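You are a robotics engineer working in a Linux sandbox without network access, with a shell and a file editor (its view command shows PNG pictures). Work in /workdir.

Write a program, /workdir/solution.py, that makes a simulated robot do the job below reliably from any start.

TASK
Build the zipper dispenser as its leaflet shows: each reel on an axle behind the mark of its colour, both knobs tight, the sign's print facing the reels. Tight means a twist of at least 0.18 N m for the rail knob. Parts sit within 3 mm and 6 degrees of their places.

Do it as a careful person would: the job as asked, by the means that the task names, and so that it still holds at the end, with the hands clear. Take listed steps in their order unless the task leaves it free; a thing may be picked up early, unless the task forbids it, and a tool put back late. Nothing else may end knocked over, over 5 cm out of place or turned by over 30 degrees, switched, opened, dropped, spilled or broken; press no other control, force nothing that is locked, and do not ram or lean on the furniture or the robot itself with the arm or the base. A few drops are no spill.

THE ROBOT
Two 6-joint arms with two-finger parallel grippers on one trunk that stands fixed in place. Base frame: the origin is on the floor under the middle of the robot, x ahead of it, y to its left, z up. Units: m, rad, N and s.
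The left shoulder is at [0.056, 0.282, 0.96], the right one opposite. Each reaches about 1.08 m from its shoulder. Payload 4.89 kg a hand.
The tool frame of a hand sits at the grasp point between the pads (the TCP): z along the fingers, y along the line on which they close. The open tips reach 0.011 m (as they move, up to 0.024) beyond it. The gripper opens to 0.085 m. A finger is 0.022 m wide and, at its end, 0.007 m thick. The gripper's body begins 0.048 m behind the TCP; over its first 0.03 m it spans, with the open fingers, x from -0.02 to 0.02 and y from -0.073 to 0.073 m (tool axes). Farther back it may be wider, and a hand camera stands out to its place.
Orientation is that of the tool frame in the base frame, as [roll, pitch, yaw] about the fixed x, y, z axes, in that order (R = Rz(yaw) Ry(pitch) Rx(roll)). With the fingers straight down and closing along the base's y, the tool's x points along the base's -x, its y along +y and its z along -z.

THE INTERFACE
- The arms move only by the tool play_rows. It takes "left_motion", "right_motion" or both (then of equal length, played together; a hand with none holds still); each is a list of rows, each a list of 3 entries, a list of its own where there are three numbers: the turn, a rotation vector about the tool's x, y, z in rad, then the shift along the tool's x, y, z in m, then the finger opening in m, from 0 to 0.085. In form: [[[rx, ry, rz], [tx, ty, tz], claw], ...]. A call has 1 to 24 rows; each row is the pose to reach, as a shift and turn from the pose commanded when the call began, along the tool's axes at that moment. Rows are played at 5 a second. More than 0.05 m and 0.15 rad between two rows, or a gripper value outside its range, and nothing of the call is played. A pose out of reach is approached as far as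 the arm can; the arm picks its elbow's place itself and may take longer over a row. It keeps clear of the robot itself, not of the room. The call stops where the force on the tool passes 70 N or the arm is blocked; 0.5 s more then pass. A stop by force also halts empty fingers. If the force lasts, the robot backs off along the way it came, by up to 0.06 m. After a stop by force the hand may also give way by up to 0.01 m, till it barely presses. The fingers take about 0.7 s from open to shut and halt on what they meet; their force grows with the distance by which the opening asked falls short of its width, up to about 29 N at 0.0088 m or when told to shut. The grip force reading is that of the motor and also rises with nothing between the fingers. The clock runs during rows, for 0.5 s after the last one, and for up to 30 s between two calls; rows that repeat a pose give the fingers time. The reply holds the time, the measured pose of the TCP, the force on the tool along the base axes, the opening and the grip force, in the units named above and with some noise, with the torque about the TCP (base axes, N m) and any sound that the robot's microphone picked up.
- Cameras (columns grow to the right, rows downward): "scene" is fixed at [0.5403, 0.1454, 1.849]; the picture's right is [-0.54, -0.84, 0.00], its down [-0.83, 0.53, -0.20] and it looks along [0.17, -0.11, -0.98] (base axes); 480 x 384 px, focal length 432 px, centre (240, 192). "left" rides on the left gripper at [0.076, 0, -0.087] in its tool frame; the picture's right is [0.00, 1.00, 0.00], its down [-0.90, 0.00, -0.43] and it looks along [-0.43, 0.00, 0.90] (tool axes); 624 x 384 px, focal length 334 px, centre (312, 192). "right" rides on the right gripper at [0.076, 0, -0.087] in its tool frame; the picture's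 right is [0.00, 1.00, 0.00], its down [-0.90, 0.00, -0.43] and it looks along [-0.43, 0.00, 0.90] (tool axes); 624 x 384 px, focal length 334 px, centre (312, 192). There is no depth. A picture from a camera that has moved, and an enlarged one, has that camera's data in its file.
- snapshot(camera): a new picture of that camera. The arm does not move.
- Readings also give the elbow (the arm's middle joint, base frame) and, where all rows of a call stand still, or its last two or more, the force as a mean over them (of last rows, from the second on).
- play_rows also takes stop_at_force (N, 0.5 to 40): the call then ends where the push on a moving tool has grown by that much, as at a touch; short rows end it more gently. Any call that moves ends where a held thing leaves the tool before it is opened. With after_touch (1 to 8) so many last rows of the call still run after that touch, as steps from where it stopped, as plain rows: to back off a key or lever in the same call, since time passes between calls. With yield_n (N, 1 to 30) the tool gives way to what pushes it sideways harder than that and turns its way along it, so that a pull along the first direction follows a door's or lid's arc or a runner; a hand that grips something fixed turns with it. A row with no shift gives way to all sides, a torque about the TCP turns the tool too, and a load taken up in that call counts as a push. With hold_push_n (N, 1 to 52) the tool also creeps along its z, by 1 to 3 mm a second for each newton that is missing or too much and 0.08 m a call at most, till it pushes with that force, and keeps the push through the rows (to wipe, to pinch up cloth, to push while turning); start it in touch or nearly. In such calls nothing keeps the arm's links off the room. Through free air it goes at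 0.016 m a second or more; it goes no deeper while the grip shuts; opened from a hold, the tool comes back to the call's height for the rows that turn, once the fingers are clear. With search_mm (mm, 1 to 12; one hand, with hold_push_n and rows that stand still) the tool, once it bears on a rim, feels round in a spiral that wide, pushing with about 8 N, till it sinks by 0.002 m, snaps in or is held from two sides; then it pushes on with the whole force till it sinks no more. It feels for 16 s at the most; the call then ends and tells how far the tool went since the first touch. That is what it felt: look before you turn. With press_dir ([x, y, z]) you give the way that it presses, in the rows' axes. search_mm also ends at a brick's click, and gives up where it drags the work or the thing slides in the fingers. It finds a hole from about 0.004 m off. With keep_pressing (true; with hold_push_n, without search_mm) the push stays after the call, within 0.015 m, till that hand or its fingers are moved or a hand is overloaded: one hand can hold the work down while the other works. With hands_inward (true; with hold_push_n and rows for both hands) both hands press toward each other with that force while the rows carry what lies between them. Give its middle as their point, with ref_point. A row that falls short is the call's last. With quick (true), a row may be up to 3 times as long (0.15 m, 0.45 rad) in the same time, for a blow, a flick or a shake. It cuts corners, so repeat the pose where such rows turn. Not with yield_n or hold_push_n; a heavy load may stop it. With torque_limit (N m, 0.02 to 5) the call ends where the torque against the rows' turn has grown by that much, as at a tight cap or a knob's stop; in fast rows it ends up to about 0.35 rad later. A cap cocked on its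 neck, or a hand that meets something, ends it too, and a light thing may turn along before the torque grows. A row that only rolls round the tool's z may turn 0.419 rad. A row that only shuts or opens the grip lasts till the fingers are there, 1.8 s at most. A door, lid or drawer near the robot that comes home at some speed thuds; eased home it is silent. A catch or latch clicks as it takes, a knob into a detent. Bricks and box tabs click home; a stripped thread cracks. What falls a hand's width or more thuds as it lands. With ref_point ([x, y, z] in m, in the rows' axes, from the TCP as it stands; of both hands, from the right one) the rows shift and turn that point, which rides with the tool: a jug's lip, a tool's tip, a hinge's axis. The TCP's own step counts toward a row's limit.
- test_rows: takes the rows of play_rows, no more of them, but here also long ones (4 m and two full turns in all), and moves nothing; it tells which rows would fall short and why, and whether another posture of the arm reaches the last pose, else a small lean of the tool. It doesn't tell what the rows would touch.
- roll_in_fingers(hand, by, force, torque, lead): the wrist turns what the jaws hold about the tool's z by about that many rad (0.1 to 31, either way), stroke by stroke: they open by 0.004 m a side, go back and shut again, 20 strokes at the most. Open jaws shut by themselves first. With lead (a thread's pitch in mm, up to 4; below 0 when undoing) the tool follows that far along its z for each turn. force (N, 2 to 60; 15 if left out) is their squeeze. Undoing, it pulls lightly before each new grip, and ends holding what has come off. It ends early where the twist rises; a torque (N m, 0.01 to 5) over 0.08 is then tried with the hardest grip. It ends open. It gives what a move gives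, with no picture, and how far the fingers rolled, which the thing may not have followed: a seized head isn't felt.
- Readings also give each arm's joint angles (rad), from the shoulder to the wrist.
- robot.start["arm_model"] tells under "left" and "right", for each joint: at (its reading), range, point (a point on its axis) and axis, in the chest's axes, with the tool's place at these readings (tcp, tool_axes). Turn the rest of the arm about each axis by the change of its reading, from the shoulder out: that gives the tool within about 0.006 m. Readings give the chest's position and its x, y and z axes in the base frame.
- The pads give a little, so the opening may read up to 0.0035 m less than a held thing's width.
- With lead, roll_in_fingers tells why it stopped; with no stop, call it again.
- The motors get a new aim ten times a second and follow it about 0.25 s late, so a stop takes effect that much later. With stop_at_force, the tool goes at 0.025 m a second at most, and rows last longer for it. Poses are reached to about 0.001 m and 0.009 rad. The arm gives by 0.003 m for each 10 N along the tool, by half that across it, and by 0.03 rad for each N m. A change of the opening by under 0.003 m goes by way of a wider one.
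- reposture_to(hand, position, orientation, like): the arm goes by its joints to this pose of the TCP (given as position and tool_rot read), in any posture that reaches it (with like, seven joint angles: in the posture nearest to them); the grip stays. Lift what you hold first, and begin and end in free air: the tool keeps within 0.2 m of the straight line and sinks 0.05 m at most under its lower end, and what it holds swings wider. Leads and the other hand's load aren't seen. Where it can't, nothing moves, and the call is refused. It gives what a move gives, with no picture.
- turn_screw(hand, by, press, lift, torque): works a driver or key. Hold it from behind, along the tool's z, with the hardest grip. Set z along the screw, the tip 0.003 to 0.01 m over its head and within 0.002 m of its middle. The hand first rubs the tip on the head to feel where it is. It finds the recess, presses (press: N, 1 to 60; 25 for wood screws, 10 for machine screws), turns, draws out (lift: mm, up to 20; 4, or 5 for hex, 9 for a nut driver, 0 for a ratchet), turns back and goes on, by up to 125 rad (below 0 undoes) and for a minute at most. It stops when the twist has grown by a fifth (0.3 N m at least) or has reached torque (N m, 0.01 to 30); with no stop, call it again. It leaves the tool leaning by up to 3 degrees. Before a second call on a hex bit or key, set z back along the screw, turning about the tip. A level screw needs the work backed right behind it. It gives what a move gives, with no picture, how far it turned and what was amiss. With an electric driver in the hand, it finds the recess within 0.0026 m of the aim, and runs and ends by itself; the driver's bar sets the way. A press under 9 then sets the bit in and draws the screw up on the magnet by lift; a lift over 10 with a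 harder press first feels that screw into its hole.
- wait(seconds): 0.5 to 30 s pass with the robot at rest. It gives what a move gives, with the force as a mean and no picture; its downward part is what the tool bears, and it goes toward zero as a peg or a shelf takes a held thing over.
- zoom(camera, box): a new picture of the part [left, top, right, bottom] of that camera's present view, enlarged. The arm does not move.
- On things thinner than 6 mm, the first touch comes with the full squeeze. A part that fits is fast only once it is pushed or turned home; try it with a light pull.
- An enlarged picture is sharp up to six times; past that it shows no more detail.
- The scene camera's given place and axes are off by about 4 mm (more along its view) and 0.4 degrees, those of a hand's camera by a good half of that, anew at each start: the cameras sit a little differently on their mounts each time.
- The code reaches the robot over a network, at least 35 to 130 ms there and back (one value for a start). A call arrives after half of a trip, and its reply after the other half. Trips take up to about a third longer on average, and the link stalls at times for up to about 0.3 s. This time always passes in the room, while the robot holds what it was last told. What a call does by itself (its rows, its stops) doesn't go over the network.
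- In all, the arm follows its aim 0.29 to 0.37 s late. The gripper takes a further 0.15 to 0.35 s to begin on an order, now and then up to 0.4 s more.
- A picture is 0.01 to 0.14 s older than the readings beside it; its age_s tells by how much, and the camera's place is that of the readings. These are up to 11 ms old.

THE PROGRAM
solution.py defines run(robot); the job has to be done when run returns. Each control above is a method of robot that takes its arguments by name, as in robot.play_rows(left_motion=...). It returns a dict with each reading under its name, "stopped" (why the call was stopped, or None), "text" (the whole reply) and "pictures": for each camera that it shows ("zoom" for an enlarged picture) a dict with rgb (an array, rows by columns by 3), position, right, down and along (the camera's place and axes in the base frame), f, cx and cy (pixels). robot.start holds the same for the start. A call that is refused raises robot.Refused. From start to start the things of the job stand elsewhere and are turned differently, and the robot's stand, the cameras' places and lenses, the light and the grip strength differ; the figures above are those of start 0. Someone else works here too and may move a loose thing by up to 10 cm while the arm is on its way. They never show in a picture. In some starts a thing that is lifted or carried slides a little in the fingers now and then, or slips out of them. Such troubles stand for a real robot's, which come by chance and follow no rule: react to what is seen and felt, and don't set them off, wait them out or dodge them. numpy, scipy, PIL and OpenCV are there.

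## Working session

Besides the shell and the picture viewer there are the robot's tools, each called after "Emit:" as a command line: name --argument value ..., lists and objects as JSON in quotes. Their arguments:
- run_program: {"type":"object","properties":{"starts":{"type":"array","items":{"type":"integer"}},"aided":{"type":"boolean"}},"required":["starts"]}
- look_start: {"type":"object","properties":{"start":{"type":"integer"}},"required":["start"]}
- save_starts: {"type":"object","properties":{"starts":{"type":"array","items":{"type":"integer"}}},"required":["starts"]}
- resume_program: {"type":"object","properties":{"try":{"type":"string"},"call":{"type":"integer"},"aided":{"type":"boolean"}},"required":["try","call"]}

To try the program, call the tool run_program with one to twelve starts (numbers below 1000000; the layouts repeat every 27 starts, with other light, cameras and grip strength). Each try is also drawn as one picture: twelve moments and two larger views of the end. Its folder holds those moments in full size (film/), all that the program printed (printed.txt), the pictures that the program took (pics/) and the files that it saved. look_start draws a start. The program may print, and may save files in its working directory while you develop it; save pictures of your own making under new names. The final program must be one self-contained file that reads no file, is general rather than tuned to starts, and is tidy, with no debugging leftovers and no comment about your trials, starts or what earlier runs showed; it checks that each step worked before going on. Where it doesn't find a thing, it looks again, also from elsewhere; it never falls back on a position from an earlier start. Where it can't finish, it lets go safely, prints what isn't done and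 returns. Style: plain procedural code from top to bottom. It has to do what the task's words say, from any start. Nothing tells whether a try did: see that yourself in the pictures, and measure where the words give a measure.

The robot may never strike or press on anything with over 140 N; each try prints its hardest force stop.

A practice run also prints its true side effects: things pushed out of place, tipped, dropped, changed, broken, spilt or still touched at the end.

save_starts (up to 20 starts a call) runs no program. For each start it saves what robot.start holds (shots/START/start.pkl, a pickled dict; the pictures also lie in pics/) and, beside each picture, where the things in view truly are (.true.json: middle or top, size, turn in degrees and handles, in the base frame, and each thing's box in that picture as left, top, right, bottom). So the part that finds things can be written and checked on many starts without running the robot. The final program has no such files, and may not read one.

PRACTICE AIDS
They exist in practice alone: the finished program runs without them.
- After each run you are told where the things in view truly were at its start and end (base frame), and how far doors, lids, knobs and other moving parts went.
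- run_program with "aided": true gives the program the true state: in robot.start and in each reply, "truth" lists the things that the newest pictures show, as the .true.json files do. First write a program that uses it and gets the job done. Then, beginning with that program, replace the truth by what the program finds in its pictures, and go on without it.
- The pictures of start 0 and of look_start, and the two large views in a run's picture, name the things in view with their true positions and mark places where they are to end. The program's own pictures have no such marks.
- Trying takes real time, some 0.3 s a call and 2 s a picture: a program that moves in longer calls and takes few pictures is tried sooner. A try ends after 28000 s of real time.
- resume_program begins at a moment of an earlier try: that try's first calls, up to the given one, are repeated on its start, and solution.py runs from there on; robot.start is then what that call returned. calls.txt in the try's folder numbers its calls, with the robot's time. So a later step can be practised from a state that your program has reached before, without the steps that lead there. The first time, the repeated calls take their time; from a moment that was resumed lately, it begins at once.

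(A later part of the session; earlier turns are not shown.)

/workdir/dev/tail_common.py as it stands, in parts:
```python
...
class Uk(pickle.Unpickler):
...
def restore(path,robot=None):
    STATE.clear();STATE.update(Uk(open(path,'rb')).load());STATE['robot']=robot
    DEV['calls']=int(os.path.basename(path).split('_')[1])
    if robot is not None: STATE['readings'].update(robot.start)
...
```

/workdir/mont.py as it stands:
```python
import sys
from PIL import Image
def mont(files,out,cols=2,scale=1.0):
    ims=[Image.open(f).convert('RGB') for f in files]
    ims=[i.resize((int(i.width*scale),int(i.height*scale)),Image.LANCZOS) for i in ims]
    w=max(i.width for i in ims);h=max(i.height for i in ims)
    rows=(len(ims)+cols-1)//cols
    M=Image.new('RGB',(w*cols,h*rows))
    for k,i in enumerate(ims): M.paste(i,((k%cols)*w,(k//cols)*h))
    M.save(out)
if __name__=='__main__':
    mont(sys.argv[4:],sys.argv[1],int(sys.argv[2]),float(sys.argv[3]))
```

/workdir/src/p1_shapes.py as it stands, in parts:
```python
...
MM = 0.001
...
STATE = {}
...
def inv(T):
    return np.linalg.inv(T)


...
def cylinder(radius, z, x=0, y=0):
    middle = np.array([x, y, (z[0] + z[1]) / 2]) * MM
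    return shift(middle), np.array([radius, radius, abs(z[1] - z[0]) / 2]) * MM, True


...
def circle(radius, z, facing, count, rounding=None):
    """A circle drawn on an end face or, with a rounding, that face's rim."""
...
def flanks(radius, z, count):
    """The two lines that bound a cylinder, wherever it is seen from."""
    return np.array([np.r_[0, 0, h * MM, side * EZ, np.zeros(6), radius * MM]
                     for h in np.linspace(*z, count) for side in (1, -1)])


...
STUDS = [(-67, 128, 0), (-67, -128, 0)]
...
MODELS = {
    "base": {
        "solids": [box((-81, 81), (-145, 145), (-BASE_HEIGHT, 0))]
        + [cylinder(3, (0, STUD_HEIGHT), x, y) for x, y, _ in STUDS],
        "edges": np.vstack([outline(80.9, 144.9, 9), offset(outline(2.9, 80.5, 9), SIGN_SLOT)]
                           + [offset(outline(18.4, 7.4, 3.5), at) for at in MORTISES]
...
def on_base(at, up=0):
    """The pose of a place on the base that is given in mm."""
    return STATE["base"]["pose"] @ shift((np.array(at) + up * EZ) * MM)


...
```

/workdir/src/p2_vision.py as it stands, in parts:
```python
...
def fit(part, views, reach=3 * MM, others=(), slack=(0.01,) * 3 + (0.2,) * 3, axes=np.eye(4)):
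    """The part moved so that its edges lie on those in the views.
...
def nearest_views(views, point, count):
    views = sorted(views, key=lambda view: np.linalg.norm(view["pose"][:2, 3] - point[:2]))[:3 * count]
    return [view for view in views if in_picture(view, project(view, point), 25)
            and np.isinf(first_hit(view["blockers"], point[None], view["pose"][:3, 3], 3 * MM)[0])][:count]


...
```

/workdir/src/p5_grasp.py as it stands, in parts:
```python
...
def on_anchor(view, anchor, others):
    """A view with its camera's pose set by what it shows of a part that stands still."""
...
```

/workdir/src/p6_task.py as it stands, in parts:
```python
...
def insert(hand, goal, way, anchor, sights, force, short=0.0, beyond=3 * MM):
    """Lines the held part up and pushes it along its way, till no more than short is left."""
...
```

Emit:
run_program --starts '[0,1,2,5,8,9]' --aided true

```text
start 0: the program ran to its end; ended at 589 s after 322 calls; force stops 0; side effects: rack rail is still touched; picture: runs/014_start0/film.png
truly, at the start (base frame, m): slotted upright middle [0.724, -0.367, 0.781], turned 57.0 degrees; slotted upright middle [0.813, -0.349, 0.781], turned 94.0 degrees; slotted upright middle [0.938, -0.091, 0.781], turned -18.0 degrees; slotted upright middle [0.608, 0.055, 0.781], turned 8.0 degrees; slotted upright middle [0.647, -0.321, 0.79], turned 159.0 degrees; reel axle middle [0.653, 0.408, 0.767], turned 180.0 degrees; black zipper tape reel middle [0.744, 0.298, 0.791], turned 180.0 degrees; reel axle middle [0.653, 0.318, 0.767], turned 180.0 degrees; pink zipper tape reel middle [0.863, 0.418, 0.791], turned 180.0 degrees; reel axle middle [0.647, -0.142, 0.767], turned 180.0 degrees; teal zipper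 tape reel middle [0.745, 0.418, 0.791], turned 180.0 degrees; reel axle middle [0.647, -0.232, 0.767], turned 180.0 degrees; yellow zipper tape reel middle [0.862, 0.298, 0.791], turned 180.0 degrees; guide rail middle [0.657, 0.073, 0.756], turned -90.0 degrees; header sign middle [0.894, -0.197, 0.828], turned -90.0 degrees; rail knob middle [0.654, 0.253, 0.759], turned -90.0 degrees
truly, at the end (base frame, m): slotted upright middle [0.814, 0.073, 0.796], turned 90.0 degrees; slotted upright middle [0.814, 0.017, 0.796], turned -90.0 degrees; slotted upright middle [0.938, -0.091, 0.781], turned -18.0 degrees; slotted upright middle [0.814, 0.185, 0.796], turned -90.0 degrees; slotted upright middle [0.814, 0.129, 0.796], turned -90.0 degrees; reel axle middle [0.653, 0.408, 0.767], turned 180.0 degrees; black zipper tape reel middle [0.744, 0.298, 0.791], turned 180.0 degrees; reel axle middle [0.653, 0.318, 0.767], turned 180.0 degrees; pink zipper tape reel middle [0.863, 0.418, 0.791], turned 180.0 degrees; reel axle middle [0.647, -0.142, 0.767], turned 180.0 degrees; teal zipper tape reel middle [0.745, 0.418, 0.791], turned 180.0 degrees; yellow zipper tape reel middle [0.862, 0.298, 0.791], turned 180.0 degrees; guide rail middle [0.735, 0.073, 0.809], turned -90.0 degrees; header sign middle [0.895, -0.197, 0.828], turned -90.0 degrees; rail knob middle [0.654, 0.253, 0.759], turned -90.0 degrees; rail knob middle [0.717, -0.272, 0.759], turned -90.0 degrees
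6 -1.1] [-0.3 -1.3  0.2]
[273 t=498 real=714]  refit line_up upright sup 0.71 moved [-0.2  0.6 -1.6] [ 0.   0.8 -0. ] r 0.90 [ 1.3 -0.4  0.8] l 0.80 [-0.3 -0.2 -0.1]
   [276] play_rows stopped: stopped in row 22 (right hand): the force on the tool changed by as much as was asked; the
[276 t=505 real=722]   push left 0.8 [ 1.2 -0.3  1.1] [-90. -40. -10.]
[280 t=509 real=728]  refit confirm upright sup 0.73 moved [ 0.3 -0.5 -0.1] [ 0.   0.1 -0.5] l 0.92 [-0.8  0.1 -0. ] r 0.94 [ 1.3 -0.4  0.8]
[280 t=509 real=728] checkpoint upright
[280 t=509 real=728] ===== fit_upright ((11, -112, 0),)
[284 t=516 real=733] inspect True upright [936.6 -91.2 775.2] tilt 0.2 yaw 72.4 sup 0.82 cpu 0.5
[284 t=516 real=736] TROUBLE the upright can't be gripped where it lies
[284 t=516 real=736] checkpoint upright
[284 t=516 real=736] ===== fit_rail ()
[288 t=527 real=744] inspect True rail [656.6  72.1 759. ] tilt 0.0 yaw 0.0 sup 0.89 cpu 0.6
[288 t=527 real=744] plan right cost 0.92 w 16  z pick [  -0.    -0.1 -100. ] z place [  -0.1    0.  -100. ] tcp in part [  0. -30.  32.] to [735.5  72.2 771.1]
[292 t=537 real=750]  refit pick_up rail sup 0.85 moved [-1.4  0.1  0.1] [ 0.1 -0.  -0.1]
[297 t=546 real=758]  refit check_grip rail sup 0.69 moved [0.1 1.  0.6] [ 0.1 -0.3 -0.1]
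[297 t=546 real=758]  picked, width 16.1 force [-0.1  0.7 -1.4]
[299 t=548 real=761]  refit check_grip rail sup 0.74 moved [ 0.1  0.6 -0.5] [ 0.  -0.1 -0. ]
[304 t=555 real=770]  refit line_up rail sup 0.87 moved [-0.1  0.5  0.1] [0.1 0.8 0. ] r 0.87 [ 1.  -0.2  0.8] l 0.75 [-0.4 -0.1 -0.2]
   [307] play_rows stopped: stopped in row 10 (right hand): the force on the tool changed by as much as was asked; the
[307 t=563 real=779]   push left 24.5 [ 0.3 -0.2  0.3] [140. -20.  30.]
[311 t=566 real=787]  refit line_up rail sup 0.87 moved [0.3 0.5 0.4] [ 0.1 -0.3  0. ] r 0.86 [ 1.4 -0.1  0.6] l 0.72 [-0.4 -0.1 -0.2]
   [314] play_rows stopped: stopped in row 15 (right hand): the force on the tool changed by as much as was asked; the
[314 t=575 real=795]   push left 13.7 [ 2.4 -1.7 -2.1] [-20. -70. -40.]
[318 t=579 real=804]  refit line_up rail sup 0.88 moved [-0.4 -0.1 -0.1] [ 0.1 -0.1 -0. ] r 0.88 [1.3 0.1 0.4] l 0.75 [-0.3 -0.2 -0.1]
   [321] play_rows stopped: stopped in row 10 (right hand): the force on the tool changed by as much as was asked; the
[321 t=587 real=810]   push left 23.8 [-0.1  0.4  0.4] [ 70. -10.  50.]
[322 t=589 real=811] TROUBLE the rail doesn't go in
[322 t=589 real=811] checkpoint stuck

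start 1: the program ran to its end; ended at 639 s after 325 calls; force stops 0; side effects: rack rail is still touched; picture: runs/014_start1/film.png
truly, at the start (base frame, m): slotted upright middle [1.035, -0.314, 0.781], turned 148.0 degrees; slotted upright middle [0.987, -0.389, 0.781], turned 164.0 degrees; slotted upright middle [0.86, -0.407, 0.791], turned -16.0 degrees; slotted upright middle [0.652, -0.191, 0.781], turned 14.0 degrees; slotted upright middle [0.77, -0.426, 0.79], turned 58.0 degrees; reel axle middle [0.703, 0.308, 0.767], turned 180.0 degrees; black zipper tape reel middle [0.794, 0.198, 0.791], turned 180.0 degrees; reel axle middle [0.703, 0.218, 0.767], turned 180.0 degrees; pink zipper tape reel middle [0.912, 0.318, 0.791], turned 180.0 degrees; reel axle middle [0.697, -0.242, 0.767], turned 180.0 degrees; teal zipper tape reel middle [0.794, 0.318, 0.791], turned 180.0 degrees; reel axle middle [0.697, -0.332, 0.767], turned 180.0 degrees; yellow zipper tape reel middle [0.912, 0.198, 0.791], turned 180.0 degrees; guide rail middle [0.707, -0.027, 0.756], turned -90.0 degrees; header sign middle [0.944, -0.297, 0.828], turned -90.0 degrees; rail knob middle [0.704, 0.153, 0.759], turned -90.0 degrees
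truly, at the end (base frame, m): slotted upright middle [1.035, -0.314, 0.781], turned 148.0 degrees; slotted upright middle [0.864, -0.083, 0.796], turned 90.0 degrees; slotted upright middle [0.864, -0.027, 0.796], turned 89.0 degrees; slotted upright middle [0.864, 0.085, 0.796], turned -90.0 degrees; slotted upright middle [0.864, 0.029, 0.796], turned 90.0 degrees; reel axle middle [0.703, 0.308, 0.767], turned 180.0 degrees; black zipper tape reel middle [0.794, 0.198, 0.791], turned 180.0 degrees; reel axle middle [0.703, 0.218, 0.767], turned 180.0 degrees; pink zipper tape reel middle [0.912, 0.318, 0.791], turned 180.0 degrees; reel axle middle [0.697, -0.242, 0.767], turned 180.0 degrees; teal zipper tape reel middle [0.794, 0.318, 0.791], turned 180.0 degrees; reel axle middle [0.697, -0.332, 0.767], turned 180.0 degrees; yellow zipper tape reel middle [0.912, 0.198, 0.791], turned 180.0 degrees; guide rail middle [0.786, -0.028, 0.807], turned -90.0 degrees; header sign middle [0.945, -0.297, 0.828], turned -90.0 degrees; rail knob middle [0.704, 0.153, 0.759], turned -90.0 degrees
picked, width 24.1 force [ 0.9 -0.1 -0.7]
[269 t=519 real=747]  refit check_grip upright sup 0.79 moved [ 0.7 -0.1 -0.4] [-0.2 -0.3  0.3]
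[274 t=528 real=757]  refit line_up upright sup 0.75 moved [ 0.5 -0.3 -0.4] [0.2 0.  0.5] r 0.83 [ 0.3 -0.   0.5] l 0.77 [-0.2 -1.   0.1]
[277 t=536 real=766]   push left 0.7 [-2.9 -3.8 10.6] [-150.  100.  -70.]
[281 t=541 real=772]  refit confirm upright sup 0.84 moved [-0.5  0.3 -0. ] [-0.1  0.2  0.2] l 0.83 [-0.2  0.1  0.7] r 0.93 [-0.  -0.2  0.4]
[281 t=541 real=772] checkpoint upright
[281 t=541 real=772] ===== fit_upright ((11, -112, 0),)
[286 t=553 real=780] inspect True upright [1034.7 -314.3  777. ] tilt 0.1 yaw -121.5 sup 0.72 cpu 1.3
[286 t=553 real=785] TROUBLE the upright can't be gripped where it lies
[286 t=553 real=785] checkpoint upright
[286 t=553 real=785] ===== fit_rail ()
[290 t=567 real=795] inspect True rail [706.3 -27.1 758.5] tilt 1.4 yaw -0.0 sup 0.85 cpu 0.6
[290 t=567 real=795] plan right cost 0.93 w 16  z pick [   2.4    0.  -100. ] z place [  -0.1    0.  -100. ] tcp in part [  0. -30.  32.] to [785.4 -27.7 771.4]
[295 t=584 real=806]  refit pick_up rail sup 0.84 moved [1.  0.1 0.2] [0.2 0.  0.1]
[300 t=594 real=814]  refit check_grip rail sup 0.74 moved [ 0.  -0.2  0. ] [-0.  -0.5  0. ]
[300 t=594 real=814]  picked, width 15.8 force [ 0.1 -0.8 -2.1]
[302 t=596 real=817]  refit check_grip rail sup 0.81 moved [ 0.  -0.2 -0.7] [-0.  0. -0.]
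[307 t=603 real=827]  refit line_up rail sup 0.81 moved [ 0.6 -0.2  0.2] [ 0.1  0.6 -0. ] r 0.83 [-1.  -0.3 -0.6] l 0.84 [-0.1  0.2 -0.4]
   [310] play_rows stopped: stopped in row 10 (right hand): the force on the tool changed by as much as was asked; the
[310 t=612 real=833]   push left 22.3 [ 0.5 -0.1 -1.3] [30. 20.  0.]
[314 t=615 real=843]  refit line_up rail sup 0.83 moved [ 0.1 -0.2 -0.3] [-0.3 -0.9 -0.2] r 0.86 [-1.2 -0.3 -0.6] l 0.79 [-0.1  0.2 -0.4]
   [317] play_rows stopped: stopped in row 9 (right hand): the force on the tool changed by as much as was asked; the 
[317 t=624 real=849]   push left 23.6 [ 0.7 -0.4  0.1] [-40.   0.  30.]
[321 t=627 real=858]  refit line_up rail sup 0.85 moved [-0.4  0.   0.1] [-0.2 -0.   0. ] r 0.83 [-0.8 -0.4 -0.6] l 0.79 [-0.3  0.3 -0.2]
   [324] play_rows stopped: stopped in row 16 (right hand): the force on the tool changed by as much as was asked; the
[324 t=637 real=866]   push left 14.7 [ 0.7 -1.1  0. ] [200. -50. -40.]
[325 t=639 real=869] TROUBLE the rail doesn't go in
[325 t=639 real=869] checkpoint stuck

start 2: the program ran to its end; ended at 631 s after 316 calls; force stops 0; side effects: rack rail is still touched; picture: runs/014_start2/film.png
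truly, at the start (base frame, m): slotted upright middle [0.66, -0.325, 0.79], turned 72.0 degrees; slotted upright middle [0.762, -0.315, 0.79], turned 177.0 degrees; slotted upright middle [0.965, -0.043, 0.752], turned -24.0 degrees; slotted upright middle [0.956, -0.197, 0.781], turned 14.0 degrees; slotted upright middle [0.606, -0.147, 0.781], turned 158.0 degrees; reel axle middle [0.653, 0.408, 0.767], turned 180.0 degrees; black zipper tape reel middle [0.744, 0.298, 0.791], turned 180.0 degrees; reel axle middle [0.653, 0.318, 0.767], turned 180.0 degrees; pink zipper tape reel middle [0.863, 0.418, 0.791], turned 180.0 degrees; reel axle middle [0.647, -0.142, 0.767], turned 180.0 degrees; teal zipper tape reel middle [0.745, 0.418, 0.791], turned 180.0 degrees; reel axle middle [0.647, -0.232, 0.767], turned 180.0 degrees; yellow zipper tape reel middle [0.862, 0.298, 0.791], turned 180.0 degrees; guide rail middle [0.635, 0.072, 0.756], turned 88.0 degrees; header sign middle [0.894, -0.197, 0.828], turned -90.0 degrees; rail knob middle [0.654, 0.253, 0.759], turned -90.0 degrees
truly, at the end (base frame, m): slotted upright middle [0.814, 0.072, 0.796], turned 90.0 degrees; slotted upright middle [0.813, 0.128, 0.796], turned 90.0 degrees; slotted upright middle [0.965, -0.043, 0.752], turned -24.0 degrees; slotted upright middle [0.956, -0.197, 0.781], turned 14.0 degrees; slotted upright middle [0.813, 0.184, 0.796], turned 90.0 degrees; reel axle middle [0.653, 0.408, 0.767], turned 180.0 degrees; black zipper tape reel middle [0.744, 0.298, 0.791], turned 180.0 degrees; reel axle middle [0.653, 0.318, 0.767], turned 180.0 degrees; pink zipper tape reel middle [0.863, 0.418, 0.791], turned 180.0 degrees; reel axle middle [0.647, -0.142, 0.767],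 turned 180.0 degrees; teal zipper tape reel middle [0.745, 0.418, 0.791], turned 180.0 degrees; yellow zipper tape reel middle [0.862, 0.298, 0.791], turned 180.0 degrees; guide rail middle [0.736, 0.077, 0.811], turned 90.0 degrees; header sign middle [0.896, -0.197, 0.828], turned -90.0 degrees; rail knob middle [0.654, 0.253, 0.759], turned -90.0 degrees; rail knob middle [0.704, -0.258, 0.759], turned 150.0 degrees
ht cost 2.00 w 50  z pick [ 25.1   5.9 -96.6] z place [ -0.   25.9 -96.6] tcp in part [ 0.   3.5 69. ] to [813.7  15.8 771.6]
[258 t=489 real=716] TROUBLE the left arm can't get out of the way
[258 t=489 real=716] checkpoint upright
[258 t=489 real=716] ===== fit_upright ((11, -112, 0),)
[262 t=500 real=724] inspect True upright [ 955.8 -197.   776.9] tilt 0.1 yaw 103.5 sup 0.78 cpu 0.5
[262 t=500 real=724] plan right cost 2.00 w 50  z pick [ 25.1   6.1 -96.6] z place [ -0.   25.9 -96.6] tcp in part [ 0.   3.5 69. ] to [813.7 -40.2 771.6]
[266 t=509 real=731]  refit pick_up upright sup 0.00 moved [0. 0. 0.] [-0.  0. -0.]
[266 t=509 real=731] TROUBLE the upright has been moved
[266 t=509 real=731] checkpoint upright
[266 t=509 real=731] ===== fit_rail ()
[271 t=520 real=739] inspect True rail [635.   71.2 759.2] tilt 0.9 yaw 177.9 sup 0.91 cpu 0.5
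[271 t=520 real=739] plan right cost 0.92 w 16  z pick [   1.5   -0.  -100. ] z place [  -0.    0. -100.] tcp in part [-0. 30. 32.] to [735.8  71.8 771.7]
[275 t=533 real=747]  refit pick_up rail sup 0.78 moved [-0.4  0.   0.4] [-0.1  0.   0.1]
[280 t=542 real=755]  refit check_grip rail sup 0.83 moved [ 0.   0.  -1.7] [ 0.  -1.2  0. ]
[280 t=542 real=755]  picked, width 16.0 force [ 0.8  0.2 -1. ]
[282 t=545 real=757]  refit check_grip rail sup 0.82 moved [ 0.  -0.1 -0.3] [-0.   0.7 -0. ]
[290 t=562 real=775]  refit line_up rail sup 0.76 moved [-0.4 -0.1  1.5] [-0.1  0.4 -0. ] r 0.87 [-0.1 -0.7 -0.3] l 0.78 [ 0.1  0.5 -1.1] l 0.86 [-0.9 -1.   0.3]
   [293] play_rows stopped: stopped in row 9 (right hand): the force on the tool changed by as much as was asked; the 
[293 t=567 real=779]   push left 23.8 [-0.4  0.3  0.2] [-80.   0.   0.]
[301 t=591 real=803]  refit line_up rail sup 0.76 moved [0.1 0.1 0.3] [ 0.1  0.1 -0. ] r 0.93 [ 0.1 -0.4 -0.4] l 0.81 [ 0.3  0.2 -0.3] l 0.83 [-1.1 -0.7  0.4]
   [304] play_rows stopped: stopped in row 15 (right hand): the force on the tool changed by as much as was asked; the
[304 t=597 real=809]   push left 14.7 [-0.2 -0.4 -0.1] [-10. -10.  30.]
[312 t=621 real=850]  refit line_up rail sup 0.56 moved [ 6.  -0.1  3.8] [-0.2  6.8 -0. ] r 0.86 [-0.   0.7 -0.5] l 0.62 [-3.2 -3.2 -2.2] l 0.80 [-1.1  0.6  0.4]
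   [315] play_rows stopped: stopped in row 10 (right hand): the force on the tool changed by as much as was asked; the
[315 t=629 real=859]   push left 22.2 [-1.5  0.3  0.8] [220. -10.  20.]
[316 t=631 real=861] TROUBLE the rail doesn't go in
[316 t=631 real=861] checkpoint stuck

start 5: the program ran to its end; ended at 682 s after 350 calls; force stops 0; side effects: rack rail is still touched; picture: runs/014_start5/film.png
truly, at the start (base frame, m): slotted upright middle [0.973, -0.247, 0.781], turned -64.0 degrees; slotted upright middle [0.738, -0.366, 0.781], turned -97.0 degrees; slotted upright middle [0.642, -0.303, 0.79], turned 91.0 degrees; slotted upright middle [0.717, -0.132, 0.792], turned -90.0 degrees; slotted upright middle [0.742, -0.245, 0.778], turned -85.0 degrees; reel axle middle [0.653, 0.408, 0.767], turned 180.0 degrees; black zipper tape reel middle [0.744, 0.298, 0.791], turned 180.0 degrees; reel axle middle [0.653, 0.318, 0.767], turned 180.0 degrees; pink zipper tape reel middle [0.863, 0.418, 0.791], turned 180.0 degrees; reel axle middle [0.647, -0.142, 0.767], turned 180.0 degrees; teal zipper tape reel middle [0.745, 0.418, 0.791], turned 180.0 degrees; reel axle middle [0.647, -0.232, 0.767], turned 180.0 degrees; yellow zipper tape reel middle [0.862, 0.298, 0.791], turned 180.0 degrees; guide rail middle [0.657, 0.073, 0.756], turned -90.0 degrees; header sign middle [0.894, -0.197, 0.828], turned -90.0 degrees; rail knob middle [0.654, 0.253, 0.759], turned -90.0 degrees
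truly, at the end (base frame, m): slotted upright middle [0.814, 0.017, 0.796], turned -90.0 degrees; slotted upright middle [0.814, 0.072, 0.796], turned 90.0 degrees; slotted upright middle [0.814, 0.129, 0.796], turned 90.0 degrees; slotted upright middle [0.815, 0.185, 0.796], turned -90.0 degrees; slotted upright middle [0.742, -0.245, 0.778], turned -85.0 degrees; reel axle middle [0.653, 0.408, 0.767], turned 180.0 degrees; black zipper tape reel middle [0.744, 0.298, 0.791], turned 180.0 degrees; reel axle middle [0.653, 0.318, 0.767], turned 180.0 degrees; pink zipper tape reel middle [0.863, 0.418, 0.791], turned 180.0 degrees; reel axle middle [0.647, -0.142, 0.767], turned 180.0 degrees; teal zipper tape reel middle [0.745, 0.418, 0.791], turned 180.0 degrees; yellow zipper tape reel middle [0.862, 0.298, 0.791], turned 180.0 degrees; guide rail middle [0.736, 0.072, 0.809], turned -90.0 degrees; header sign middle [0.896, -0.197, 0.828], turned -90.0 degrees; rail knob middle [0.654, 0.253, 0.759], turned -90.0 degrees; rail knob middle [0.717, -0.272, 0.759], turned -90.0 degrees
 0.2 -0.1 -1.7]
[277 t=509 real=741]   push left 0.0 [ 0.  -3.2  8.6] [-130.   90.  -50.]
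[281 t=514 real=747]  refit confirm upright sup 0.75 moved [-0.  -0.4  0.2] [-0.1 -0.2  0.3] l 0.74 [ 0.2  0.4 -0.4] r 0.90 [-0.4  0.4  0.3]
[281 t=514 real=747] checkpoint upright
[281 t=514 real=747] ===== fit_upright ((11, -112, 0),)
[288 t=530 real=759] inspect False upright [ 745.  -257.8  767.7] tilt 94.1 yaw 53.5 sup 0.43 cpu 2.4
[294 t=542 real=769] inspect False upright [ 803.3 -152.9  756.9] tilt 94.5 yaw -174.4 sup 0.35 cpu 2.5
[300 t=557 real=781] inspect False upright [ 807.9 -248.3  756.1] tilt 94.3 yaw -173.7 sup 0.31 cpu 2.7
[300 t=557 real=781] TROUBLE no upright is to be seen
[300 t=557 real=781] checkpoint upright
[300 t=557 real=781] ===== fit_rail ()
[304 t=566 real=789] inspect True rail [656.8  72.3 759.8] tilt 5.7 yaw 0.1 sup 0.64 cpu 1.3
[304 t=566 real=789] plan right cost 0.93 w 16  z pick [  9.9   0.5 -99.5] z place [  -0.   -0. -100.] tcp in part [-0. 30. 32.] to [735.7  72.9 770.1]
[309 t=582 real=800]  refit pick_up rail sup 0.92 moved [ 0.1 -0.   0.2] [ 0.1  0.  -0. ]
[314 t=591 real=807]  refit check_grip rail sup 0.73 moved [-0.3 -1.   0.3] [-0.1 -0.6 -0.1]
[314 t=591 real=807]  picked, width 16.5 force [ 0.5 -0.5 -1.1]
[316 t=593 real=809]  refit check_grip rail sup 0.78 moved [-0.1 -0.6  0.8] [-0.   0.9  0.1]
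[324 t=611 real=828]  refit line_up rail sup 0.72 moved [ 0.8 -0.2 -1.5] [-1.3 -0.3 -0.1] r 0.84 [-0.2  0.7 -1.3] l 0.74 [-0.6 -0.2 -0.2] l 0.89 [-1.6 -0.9 -0.5]
   [327] play_rows stopped: stopped in row 15 (right hand): the force on the tool changed by as much as was asked; the
[327 t=618 real=835]   push left 15.4 [-0.3 -0.4 -1.8] [ 0.  0. 80.]
[335 t=641 real=871]  refit line_up rail sup 0.45 moved [-0.  -0.4  7.1] [-0.2  2.7  0.4] r 0.84 [-0.4  0.7 -1.2] l 0.55 [-1.3  0.1 -0.2] l 0.87 [-2.1 -1.1 -0.2]
   [338] play_rows stopped: stopped in row 20 (right hand): the force on the tool changed by as much as was asked; the
[338 t=650 real=883]   push left 6.4 [ 1.9 -0.5 -2.1] [  0. -30. -70.]
[346 t=673 real=910]  refit line_up rail sup 0.81 moved [-1.  -0.  -6.8] [ 0.9 -4.3 -0.2] r 0.85 [-0.1  0.  -0.9] l 0.73 [-0.3 -0.3 -1.4] l 0.85 [-1.9 -1.1 -0.3]
   [349] play_rows stopped: stopped in row 12 (right hand): the force on the tool changed by as much as was asked; the
[349 t=680 real=916]   push left 19.8 [ 0.3  0.9 -1. ] [-60.  40. -50.]
[350 t=682 real=919] TROUBLE the rail doesn't go in
[350 t=682 real=919] checkpoint stuck

start 8: the program ran to its end; ended at 598 s after 319 calls; force stops 0; side effects: none; picture: runs/014_start8/film.png
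truly, at the start (base frame, m): slotted upright middle [0.891, -0.316, 0.79], turned -90.0 degrees; slotted upright middle [0.747, -0.079, 0.786], turned -89.0 degrees; slotted upright middle [0.753, -0.347, 0.758], turned -90.0 degrees; slotted upright middle [0.658, -0.3, 0.79], turned 175.0 degrees; slotted upright middle [0.717, -0.197, 0.792], turned -90.0 degrees; reel axle middle [0.653, 0.408, 0.767], turned 180.0 degrees; black zipper tape reel middle [0.744, 0.298, 0.791], turned 180.0 degrees; reel axle middle [0.653, 0.318, 0.767], turned 180.0 degrees; pink zipper tape reel middle [0.863, 0.418, 0.791], turned 180.0 degrees; reel axle middle [0.647, -0.142, 0.767], turned 180.0 degrees; teal zipper tape reel middle [0.745, 0.418, 0.791], turned 180.0 degrees; reel axle middle [0.647, -0.232, 0.767], turned 180.0 degrees; yellow zipper tape reel middle [0.862, 0.298, 0.791], turned 180.0 degrees; guide rail middle [0.602, -0.083, 0.747], turned 93.0 degrees; header sign middle [0.894, -0.197, 0.828], turned -90.0 degrees; rail knob middle [0.654, 0.253, 0.759], turned -90.0 degrees
truly, at the end (base frame, m): slotted upright middle [0.814, 0.017, 0.796], turned -90.0 degrees; slotted upright middle [0.814, 0.129, 0.796], turned -90.0 degrees; slotted upright middle [0.814, -0.039, 0.796], turned -89.0 degrees; slotted upright middle [0.814, 0.073, 0.796], turned -90.0 degrees; slotted upright middle [0.814, 0.185, 0.796], turned -90.0 degrees; reel axle middle [0.653, 0.408, 0.767], turned 180.0 degrees; black zipper tape reel middle [0.744, 0.298, 0.791], turned 180.0 degrees; reel axle middle [0.653, 0.318, 0.767], turned 180.0 degrees; pink zipper tape reel middle [0.863, 0.418, 0.791], turned 180.0 degrees; reel axle middle [0.647, -0.142, 0.767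], turned 180.0 degrees; teal zipper tape reel middle [0.745, 0.418, 0.791], turned 180.0 degrees; reel axle middle [0.647, -0.232, 0.767], turned 180.0 degrees; yellow zipper tape reel middle [0.862, 0.298, 0.791], turned 180.0 degrees; guide rail middle [0.602, -0.083, 0.747], turned 93.0 degrees; header sign middle [0.895, -0.197, 0.828], turned -90.0 degrees; rail knob middle [0.717, -0.272, 0.759], turned -90.0 degrees
  refit confirm upright sup 0.79 moved [ 0.2  0.3 -0.3] [ 0.8  0.1 -0.6] l 0.93 [-0.9  0.5 -0.1] r 0.93 [-0.4 -0.8 -0. ]
[256 t=469 real=726] checkpoint upright
[256 t=469 real=726] ===== fit_upright ((11, -56, 0),)
[260 t=477 real=732] inspect True upright [ 890.8 -315.7  786.1] tilt 0.1 yaw -0.4 sup 0.84 cpu 0.5
[260 t=477 real=733] plan right cost 0.32 w 50  z pick [ -0.   26.  -96.6] z place [ -0.   25.9 -96.6] tcp in part [ 0.   1.9 53.2] to [813.4  16.1 771.8]
[265 t=490 real=740]  refit pick_up upright sup 0.74 moved [-0.7 -1.5  1. ] [-0.1 -0.3  0.2]
[270 t=500 real=751]  refit check_grip upright sup 0.85 moved [-0.4 -0.6  0.9] [-0.4  0.4 -0.1]
[270 t=500 real=751]  picked, width 50.0 force [ 0.6 -0.7 -0.9]
[273 t=508 real=758]  refit check_grip upright sup 0.83 moved [-0.2 -0.2 -0.4] [0. 0. 0.]
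[278 t=515 real=766]  refit line_up upright sup 0.78 moved [ 1.1 -0.4 -1.2] [-0.1 -0.2 -0.2] r 0.82 [0.1 0.  0.3] l 0.81 [-0.4  0.1 -0.1]
[281 t=523 real=773]   push left 0.3 [-3.  -2.5 11.7] [ 20. -90. -20.]
[285 t=527 real=779]  refit confirm upright sup 0.78 moved [ 0.5 -0.4  0. ] [-0.8 -0.2 -1.2] l 0.91 [-0.7  0.3 -0.2] r 0.89 [-0.2  0.3  0.1]
[285 t=527 real=779] checkpoint upright
[285 t=527 real=779] ===== fit_upright ((11, -112, 0),)
[289 t=535 real=786] inspect True upright [ 755.5 -347.1  756.9] tilt 92.2 yaw -76.4 sup 0.81 cpu 0.6
[289 t=535 real=786] plan right cost 2.69 w 50  z pick [ 48.9  24.7 -83.6] z place [  0.   86.6 -50. ] tcp in part [ -0.  -18.6  56.7] to [813.4 -39.9 771.8]
[294 t=547 real=795]  refit pick_up upright sup 0.72 moved [0.  0.4 0.8] [ 0.4  0.1 -0.1]
[299 t=557 real=804]  refit check_grip upright sup 0.77 moved [-1.5 -0.1 -0.1] [-0.4 -0.1  0.3]
[299 t=557 real=804]  picked, width 50.0 force [-0.5 -0.4 -0.2]
[302 t=566 real=812]  refit check_grip upright sup 0.79 moved [-1.  -0.3 -0.4] [-0.2 -0.1 -0.1]
[307 t=573 real=821]  refit line_up upright sup 0.77 moved [ 0.5 -0.2 -1.1] [-0.7  0.2 -0.3] r 0.92 [-0.1  1.2  1.1] l 0.65 [-0.5  0.2 -0.1]
[310 t=581 real=829]   push left 0.4 [-2.7 -0.4 13.8] [ 150. -130.   50.]
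[314 t=586 real=833]  refit confirm upright sup 0.75 moved [ 0.2  0.  -0.1] [-0.3 -0.2 -0.3] l 0.74 [-0.9  0.6  0. ] r 0.94 [-0.1  0.8  1.6]
[314 t=586 real=833] checkpoint upright
[314 t=586 real=833] ===== fit_rail ()
[319 t=598 real=843] inspect True rail [601.6 -83.5 749.4] tilt 1.5 yaw 3.3 sup 0.89 cpu 0.8
[319 t=598 real=844] TROUBLE the rail can't be gripped where it lies
[319 t=598 real=844] checkpoint rail

start 9: the program ran to its end; ended at 619 s after 342 calls; force stops 0; side effects: rack rail is still touched; picture: runs/014_start9/film.png
truly, at the start (base frame, m): slotted upright middle [0.706, -0.363, 0.781], turned -105.0 degrees; slotted upright middle [0.802, -0.197, 0.792], turned -90.0 degrees; slotted upright middle [0.945, -0.201, 0.781], turned -9.0 degrees; slotted upright middle [0.861, -0.126, 0.787], turned 177.0 degrees; slotted upright middle [0.717, -0.197, 0.792], turned -90.0 degrees; reel axle middle [0.653, 0.408, 0.767], turned 180.0 degrees; black zipper tape reel middle [0.744, 0.298, 0.791], turned 180.0 degrees; reel axle middle [0.653, 0.318, 0.767], turned 180.0 degrees; pink zipper tape reel middle [0.863, 0.418, 0.791], turned 180.0 degrees; reel axle middle [0.647, -0.142, 0.767], turned 180.0 degrees; teal zipper tape reel middle [0.745, 0.418, 0.791], turned 180.0 degrees; reel axle middle [0.647, -0.232, 0.767], turned 180.0 degrees; yellow zipper tape reel middle [0.862, 0.298, 0.791], turned 180.0 degrees; guide rail middle [0.657, 0.073, 0.756], turned -90.0 degrees; header sign middle [0.897, -0.197, 0.828], turned -90.0 degrees; rail knob middle [0.654, 0.253, 0.759], turned -90.0 degrees
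truly, at the end (base frame, m): slotted upright middle [0.814, 0.017, 0.796], turned -90.0 degrees; slotted upright middle [0.814, 0.073, 0.796], turned -90.0 degrees; slotted upright middle [0.945, -0.201, 0.781], turned -9.0 degrees; slotted upright middle [0.814, -0.039, 0.796], turned -90.0 degrees; slotted upright middle [0.814, 0.185, 0.796], turned -90.0 degrees; reel axle middle [0.653, 0.408, 0.767], turned 180.0 degrees; black zipper tape reel middle [0.744, 0.298, 0.791], turned 180.0 degrees; reel axle middle [0.653, 0.318, 0.767], turned 180.0 degrees; pink zipper tape reel middle [0.863, 0.418, 0.791], turned 180.0 degrees; teal zipper tape reel middle [0.745, 0.418, 0.791], turned 180.0 degrees; reel axle middle [0.647, -0.232, 0.767], turned 180.0 degrees; yellow zipper tape reel middle [0.862, 0.298, 0.791], turned 180.0 degrees; guide rail middle [0.735, 0.074, 0.808], turned -90.0 degrees; header sign middle [0.896, -0.198, 0.828], turned -90.0 degrees; rail knob middle [0.654, 0.253, 0.759], turned -90.0 degrees; rail knob middle [0.731, -0.258, 0.759], turned -155.0 degrees
-0.    0. -100.] tcp in part [ 0.   0.  51.4] to [813.7 -38.8 770.3]
[284 t=511 real=746]  refit pick_up upright sup 0.80 moved [ 0.  -0.4 -0.3] [ 0.1 -0.5  0.1]
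[289 t=520 real=753]  refit check_grip upright sup 0.70 moved [-0.5  0.5  0.6] [0.  0.8 0.5]
[289 t=520 real=753]  picked, width 50.1 force [ 0.2  0.4 -1.5]
[291 t=526 real=758]  refit check_grip upright sup 0.76 moved [-1.2 -0.   1.6] [-0.   0.8 -0. ]
[296 t=533 real=767]  refit line_up upright sup 0.68 moved [ 2.1  0.5 -3. ] [-0.4 -1.2 -0.1] r 0.78 [-0.5  0.5 -0.1] l 0.70 [ 0.3  0.5 -0.5]
[299 t=541 real=777]   push left 0.5 [ 0.2 -0.7 12.4] [-110.  300.    0.]
[303 t=546 real=783]  refit confirm upright sup 0.71 moved [ 0.1 -0.  -0.5] [ 0.  -0.   0.6] l 0.84 [ 0.5  0.3 -1.2] r 0.88 [-0.7  0.1 -0.3]
[303 t=546 real=783] checkpoint upright
[303 t=546 real=783] ===== fit_rail ()
[308 t=558 real=791] inspect True rail [656.3  73.  759. ] tilt 2.8 yaw 0.0 sup 0.75 cpu 0.7
[308 t=558 real=792] plan right cost 0.92 w 16  z pick [  4.9   0.6 -99.9] z place [  -0.    0. -100.] tcp in part [  0. -30.  32.] to [735.8  73.3 770.3]
[312 t=570 real=798]  refit pick_up rail sup 0.84 moved [ 1.1 -0.1  0.1] [ 0.   0.  -0.1]
[317 t=578 real=806]  refit check_grip rail sup 0.84 moved [-0.1 -0.2  1.3] [-0.  -1.2 -0. ]
[317 t=578 real=806]  picked, width 15.9 force [-0.6  0.7 -1. ]
[319 t=580 real=809]  refit check_grip rail sup 0.84 moved [ 0.  -0.2 -1.1] [-0.   0.3  0. ]
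[324 t=587 real=818]  refit line_up rail sup 0.86 moved [ 0.7  0.3 -0.4] [-0.3  1.3  0. ] r 0.88 [-0.8  0.7 -0.3] l 0.87 [0.2 0.4 0.2]
   [327] play_rows stopped: stopped in row 9 (right hand): the force on the tool changed by as much as was asked; the 
[327 t=595 real=825]   push left 24.5 [1.3 0.  1. ] [100.   0. -10.]
[331 t=598 real=834]  refit line_up rail sup 0.89 moved [-0.1 -0.1  0.2] [-0.2  0.   0. ] r 0.92 [-0.9  0.6 -0.3] l 0.87 [0.1 0.4 0.2]
   [334] play_rows stopped: stopped in row 9 (right hand): the force on the tool changed by as much as was asked; the 
[334 t=607 real=840]   push left 24.7 [0.5 0.8 0.6] [ 10. -10.  10.]
[338 t=610 real=848]  refit line_up rail sup 0.90 moved [-0.  -0.2 -0.2] [-0.1 -0.1  0. ] r 0.92 [-1.   0.6 -0.5] l 0.87 [0.1 0.5 0.2]
   [341] play_rows stopped: stopped in row 8 (right hand): the force on the tool changed by as much as was asked; the 
[341 t=618 real=854]   push left 24.7 [-0.2  0.1 -0.2] [150.   0.  80.]
[342 t=619 real=856] TROUBLE the rail doesn't go in
[342 t=619 real=856] checkpoint stuck
```

```bash
cd /workdir; python3 mont.py /tmp/a.png 1 1 runs/014_start0/o0304_line*.jpg runs/014_start2/o0290_line*.jpg runs/014_start2/o0301_line*.jpg runs/014_start5/o0324_line*.jpg; grep -h -E "TROUBLE|push left|survey " runs/014_start*/printed.txt | cut -c1-110 | grep -v checkpoint | awk '{$1="";$2="";$3="";print}' | tr '\n' ';' | sed 's/\[[^]]*\]//g; s/  */ /g'
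```

```text
 survey 64 cpu 97; push left 0.7 ; push left 0.6 ; push left 0.4 ; push left 0.8 ; TROUBLE the upright can't be gripped where it lies; push left 24.5 ; push left 13.7 ; push left 23.8 ; TROUBLE the rail doesn't go in; survey 63 cpu 93; push left 0.6 ; push left -0.1 ; push left 0.3 ; push left 0.7 ; TROUBLE the upright can't be gripped where it lies; push left 22.3 ; push left 23.6 ; push left 14.7 ; TROUBLE the rail doesn't go in; survey 64 cpu 98; push left 0.7 ; push left -0.2 ; push left 0.6 ; TROUBLE the left arm can't get out of the way; TROUBLE the upright has been moved; push left 23.8 ; push left 14.7 ; push left 22.2 ; TROUBLE the rail doesn't go in; survey 64 cpu 98; push left 0.5 ; push left 0.4 ; push left 0.2 ; push left 0.0 ; TROUBLE no upright is to be seen; push left 15.4 ; push left 6.4 ; push left 19.8 ; TROUBLE the rail doesn't go in; survey 64 cpu 99; push left 0.2 ; push left 0.6 ; push left 0.2 ; push left 0.3 ; push left 0.4 ; TROUBLE the rail can't be gripped where it lies; survey 64 cpu 96; push left 0.4 ; TROUBLE the left arm can't get out of the way; push left 0.2 ; push left 0.7 ; push left -1.0 ; push left 0.5 ; push left 24.5 ; push left 24.7 ; push left 24.7 ; TROUBLE the rail doesn't go in;
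```

View /tmp/a.png

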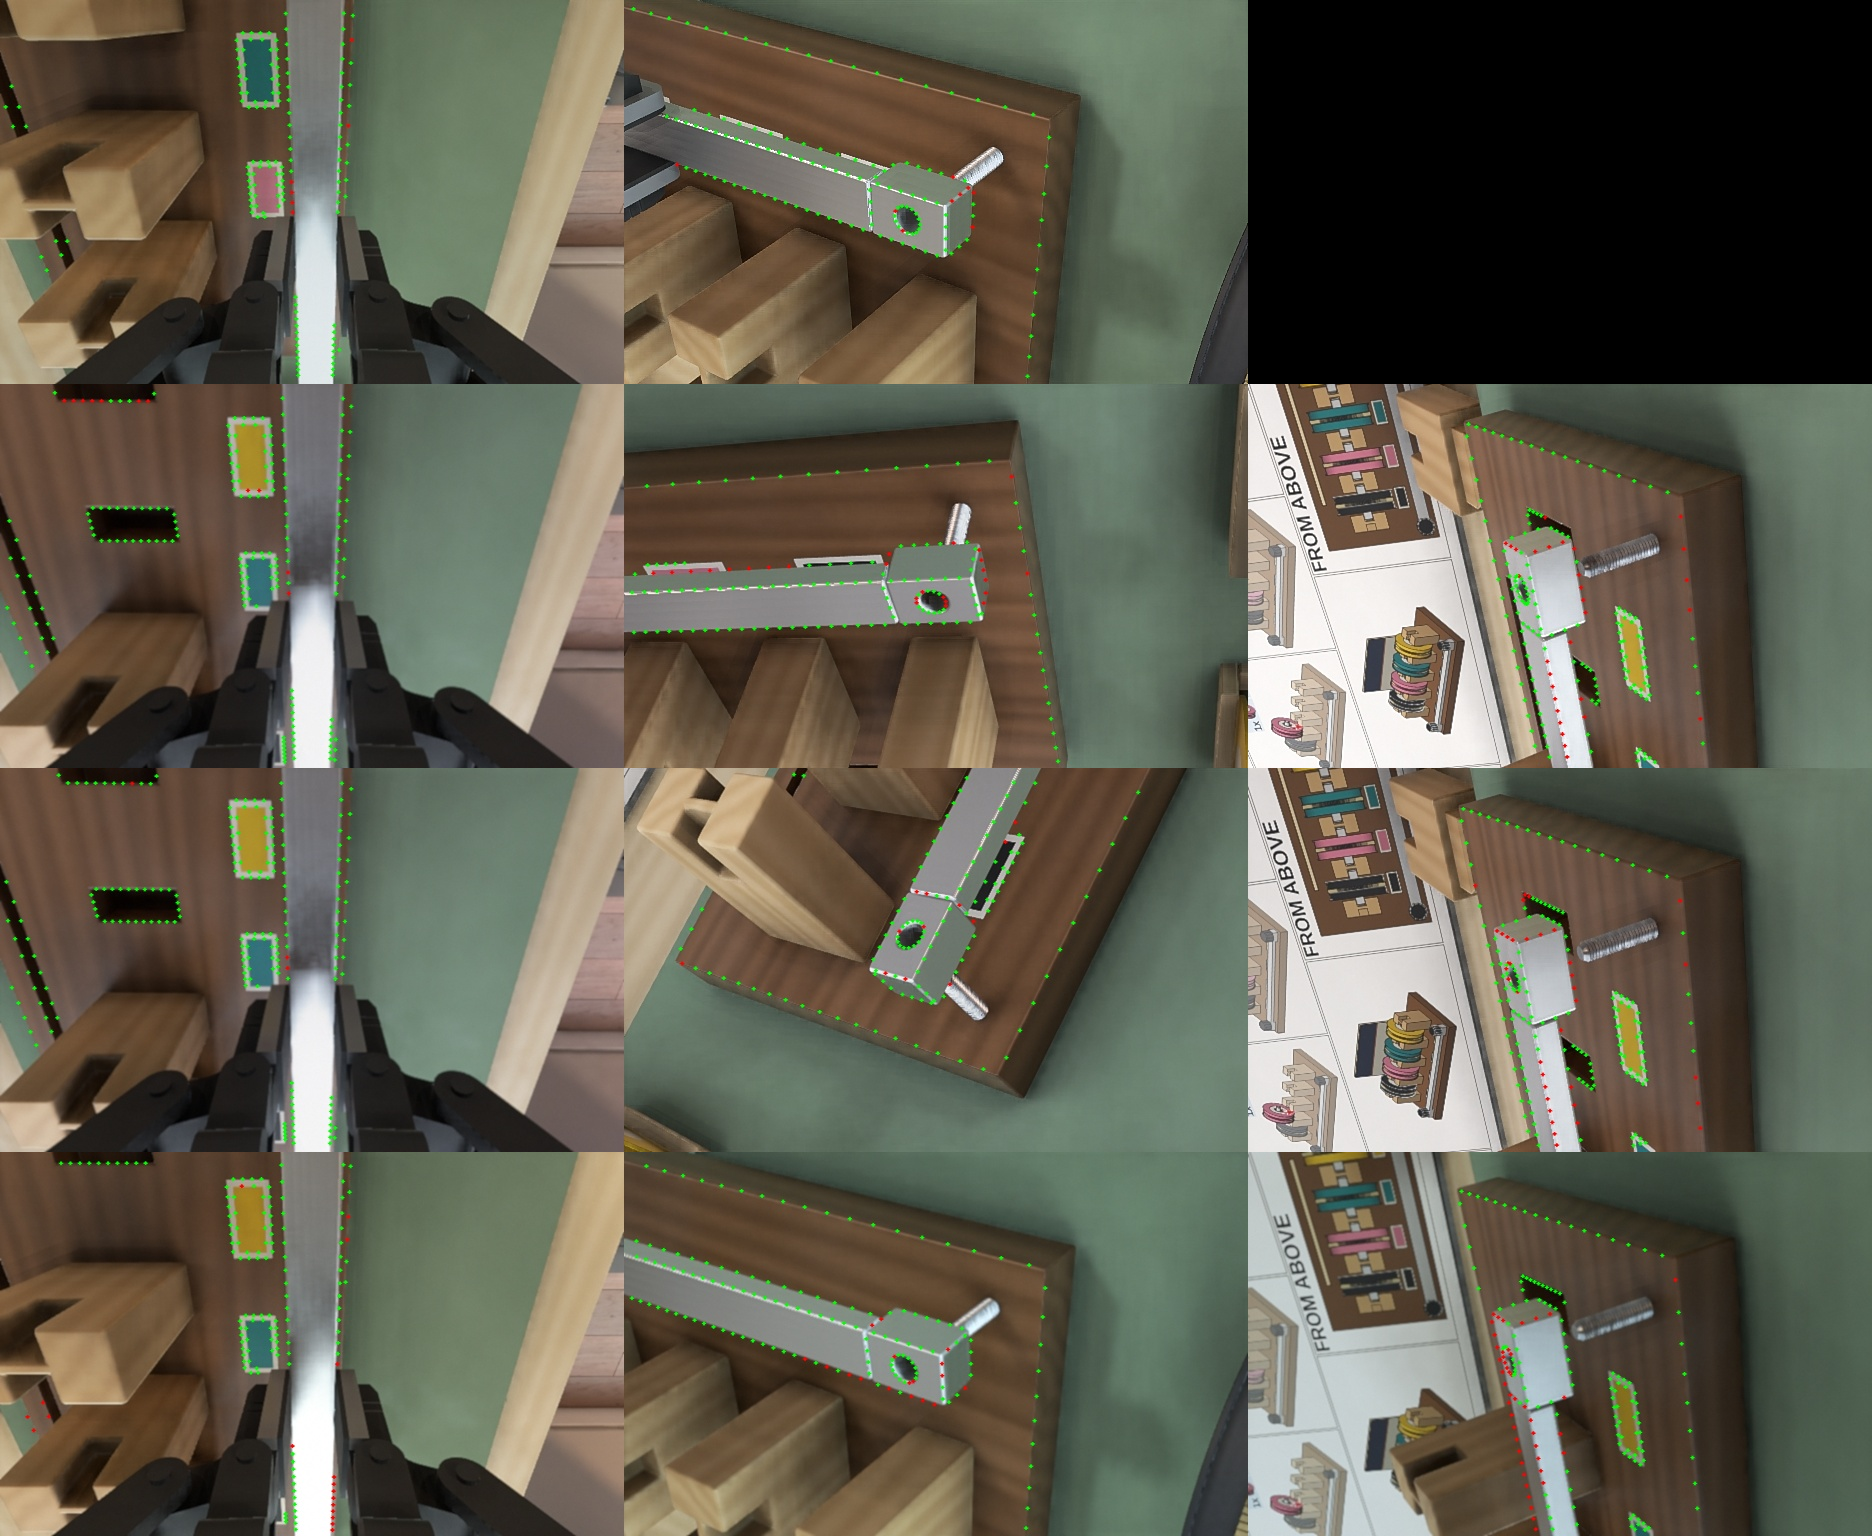

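```bash
cd /workdir; cat > /tmp/t.py <<'EOF'
exec(open('/workdir/dev/vt.py').read())
import json
MODELS['stud']={'solids':[cylinder(2.6,(0,25))],'edges':np.vstack([flanks(2.9,(3,22),20),circle(2.9,25,1,16,1.3)]),'same':[np.eye(4)],'round':True}
MODELS['hole']={'solids':[cylinder(1,(-3,-2))],'edges':circle(4,0,1,32),'same':[np.eye(4)],'round':True}
for s in (0,1,2,5,9):
    restore(glob.glob(f'/workdir/runs/014_start{s}/ck_*_stuck.pkl')[0])
    B=STATE['base']
    V=[on_anchor(v,B,[]) for v in STATE['base views']+nearest_views(STATE['map']['views'],B['pose'][:3,3],14)]
    V=[v for v in V if v['support']>0.6]
    out=[]
    for st in STUDS:
        f=fit({'kind':'stud','pose':on_base(st)},V,2*MM,(),(0.003,)*3+(1e-3,)*3);out+=[(inv(B['pose'])@f['pose'])[:3,3]*1000,round(f['support'],2)]
    print(s,len(V),*out)
    Uk.memo_.clear()
EOF
python3 /tmp/t.py; cd runs/014_start2; ls pics/*.png | tail -9 | tr '\n' ' '; python3 - <<'EOF'
from PIL import Image
import glob
fs=sorted(glob.glob('/workdir/runs/014_start2/pics/*.png'))[-3:]+sorted(glob.glob('/workdir/runs/014_start5/pics/*.png'))[-6:-3]
import sys;sys.path.insert(0,'/workdir');from mont import mont
mont(fs,'/tmp/a.png',3,1)
EOF
```

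```text
0 26 [-65.9 129.1  -2.3] 0.54 [ -65.  -128.    -1.5] 0.86
1 26 [-65.  128.2  -1.8] 0.77 [ -65.  -128.    -1.5] 0.75
2 22 [-67.4 128.2   0.1] 0.29 [ -65.2 -127.8   -1. ] 0.73
5 25 [-65.  128.5  -1.2] 0.71 [ -65.2 -127.9   -0.7] 0.64
9 24 [-65.1 128.6  -1.3] 0.65 [ -65.2 -127.8   -0.5] 0.71
pics/327_zoom.png pics/329_zoom.png pics/333_zoom.png pics/338_zoom.png pics/341_zoom.png pics/345_zoom.png pics/350_zoom.png pics/353_zoom.png pics/356_zoom.png 
```

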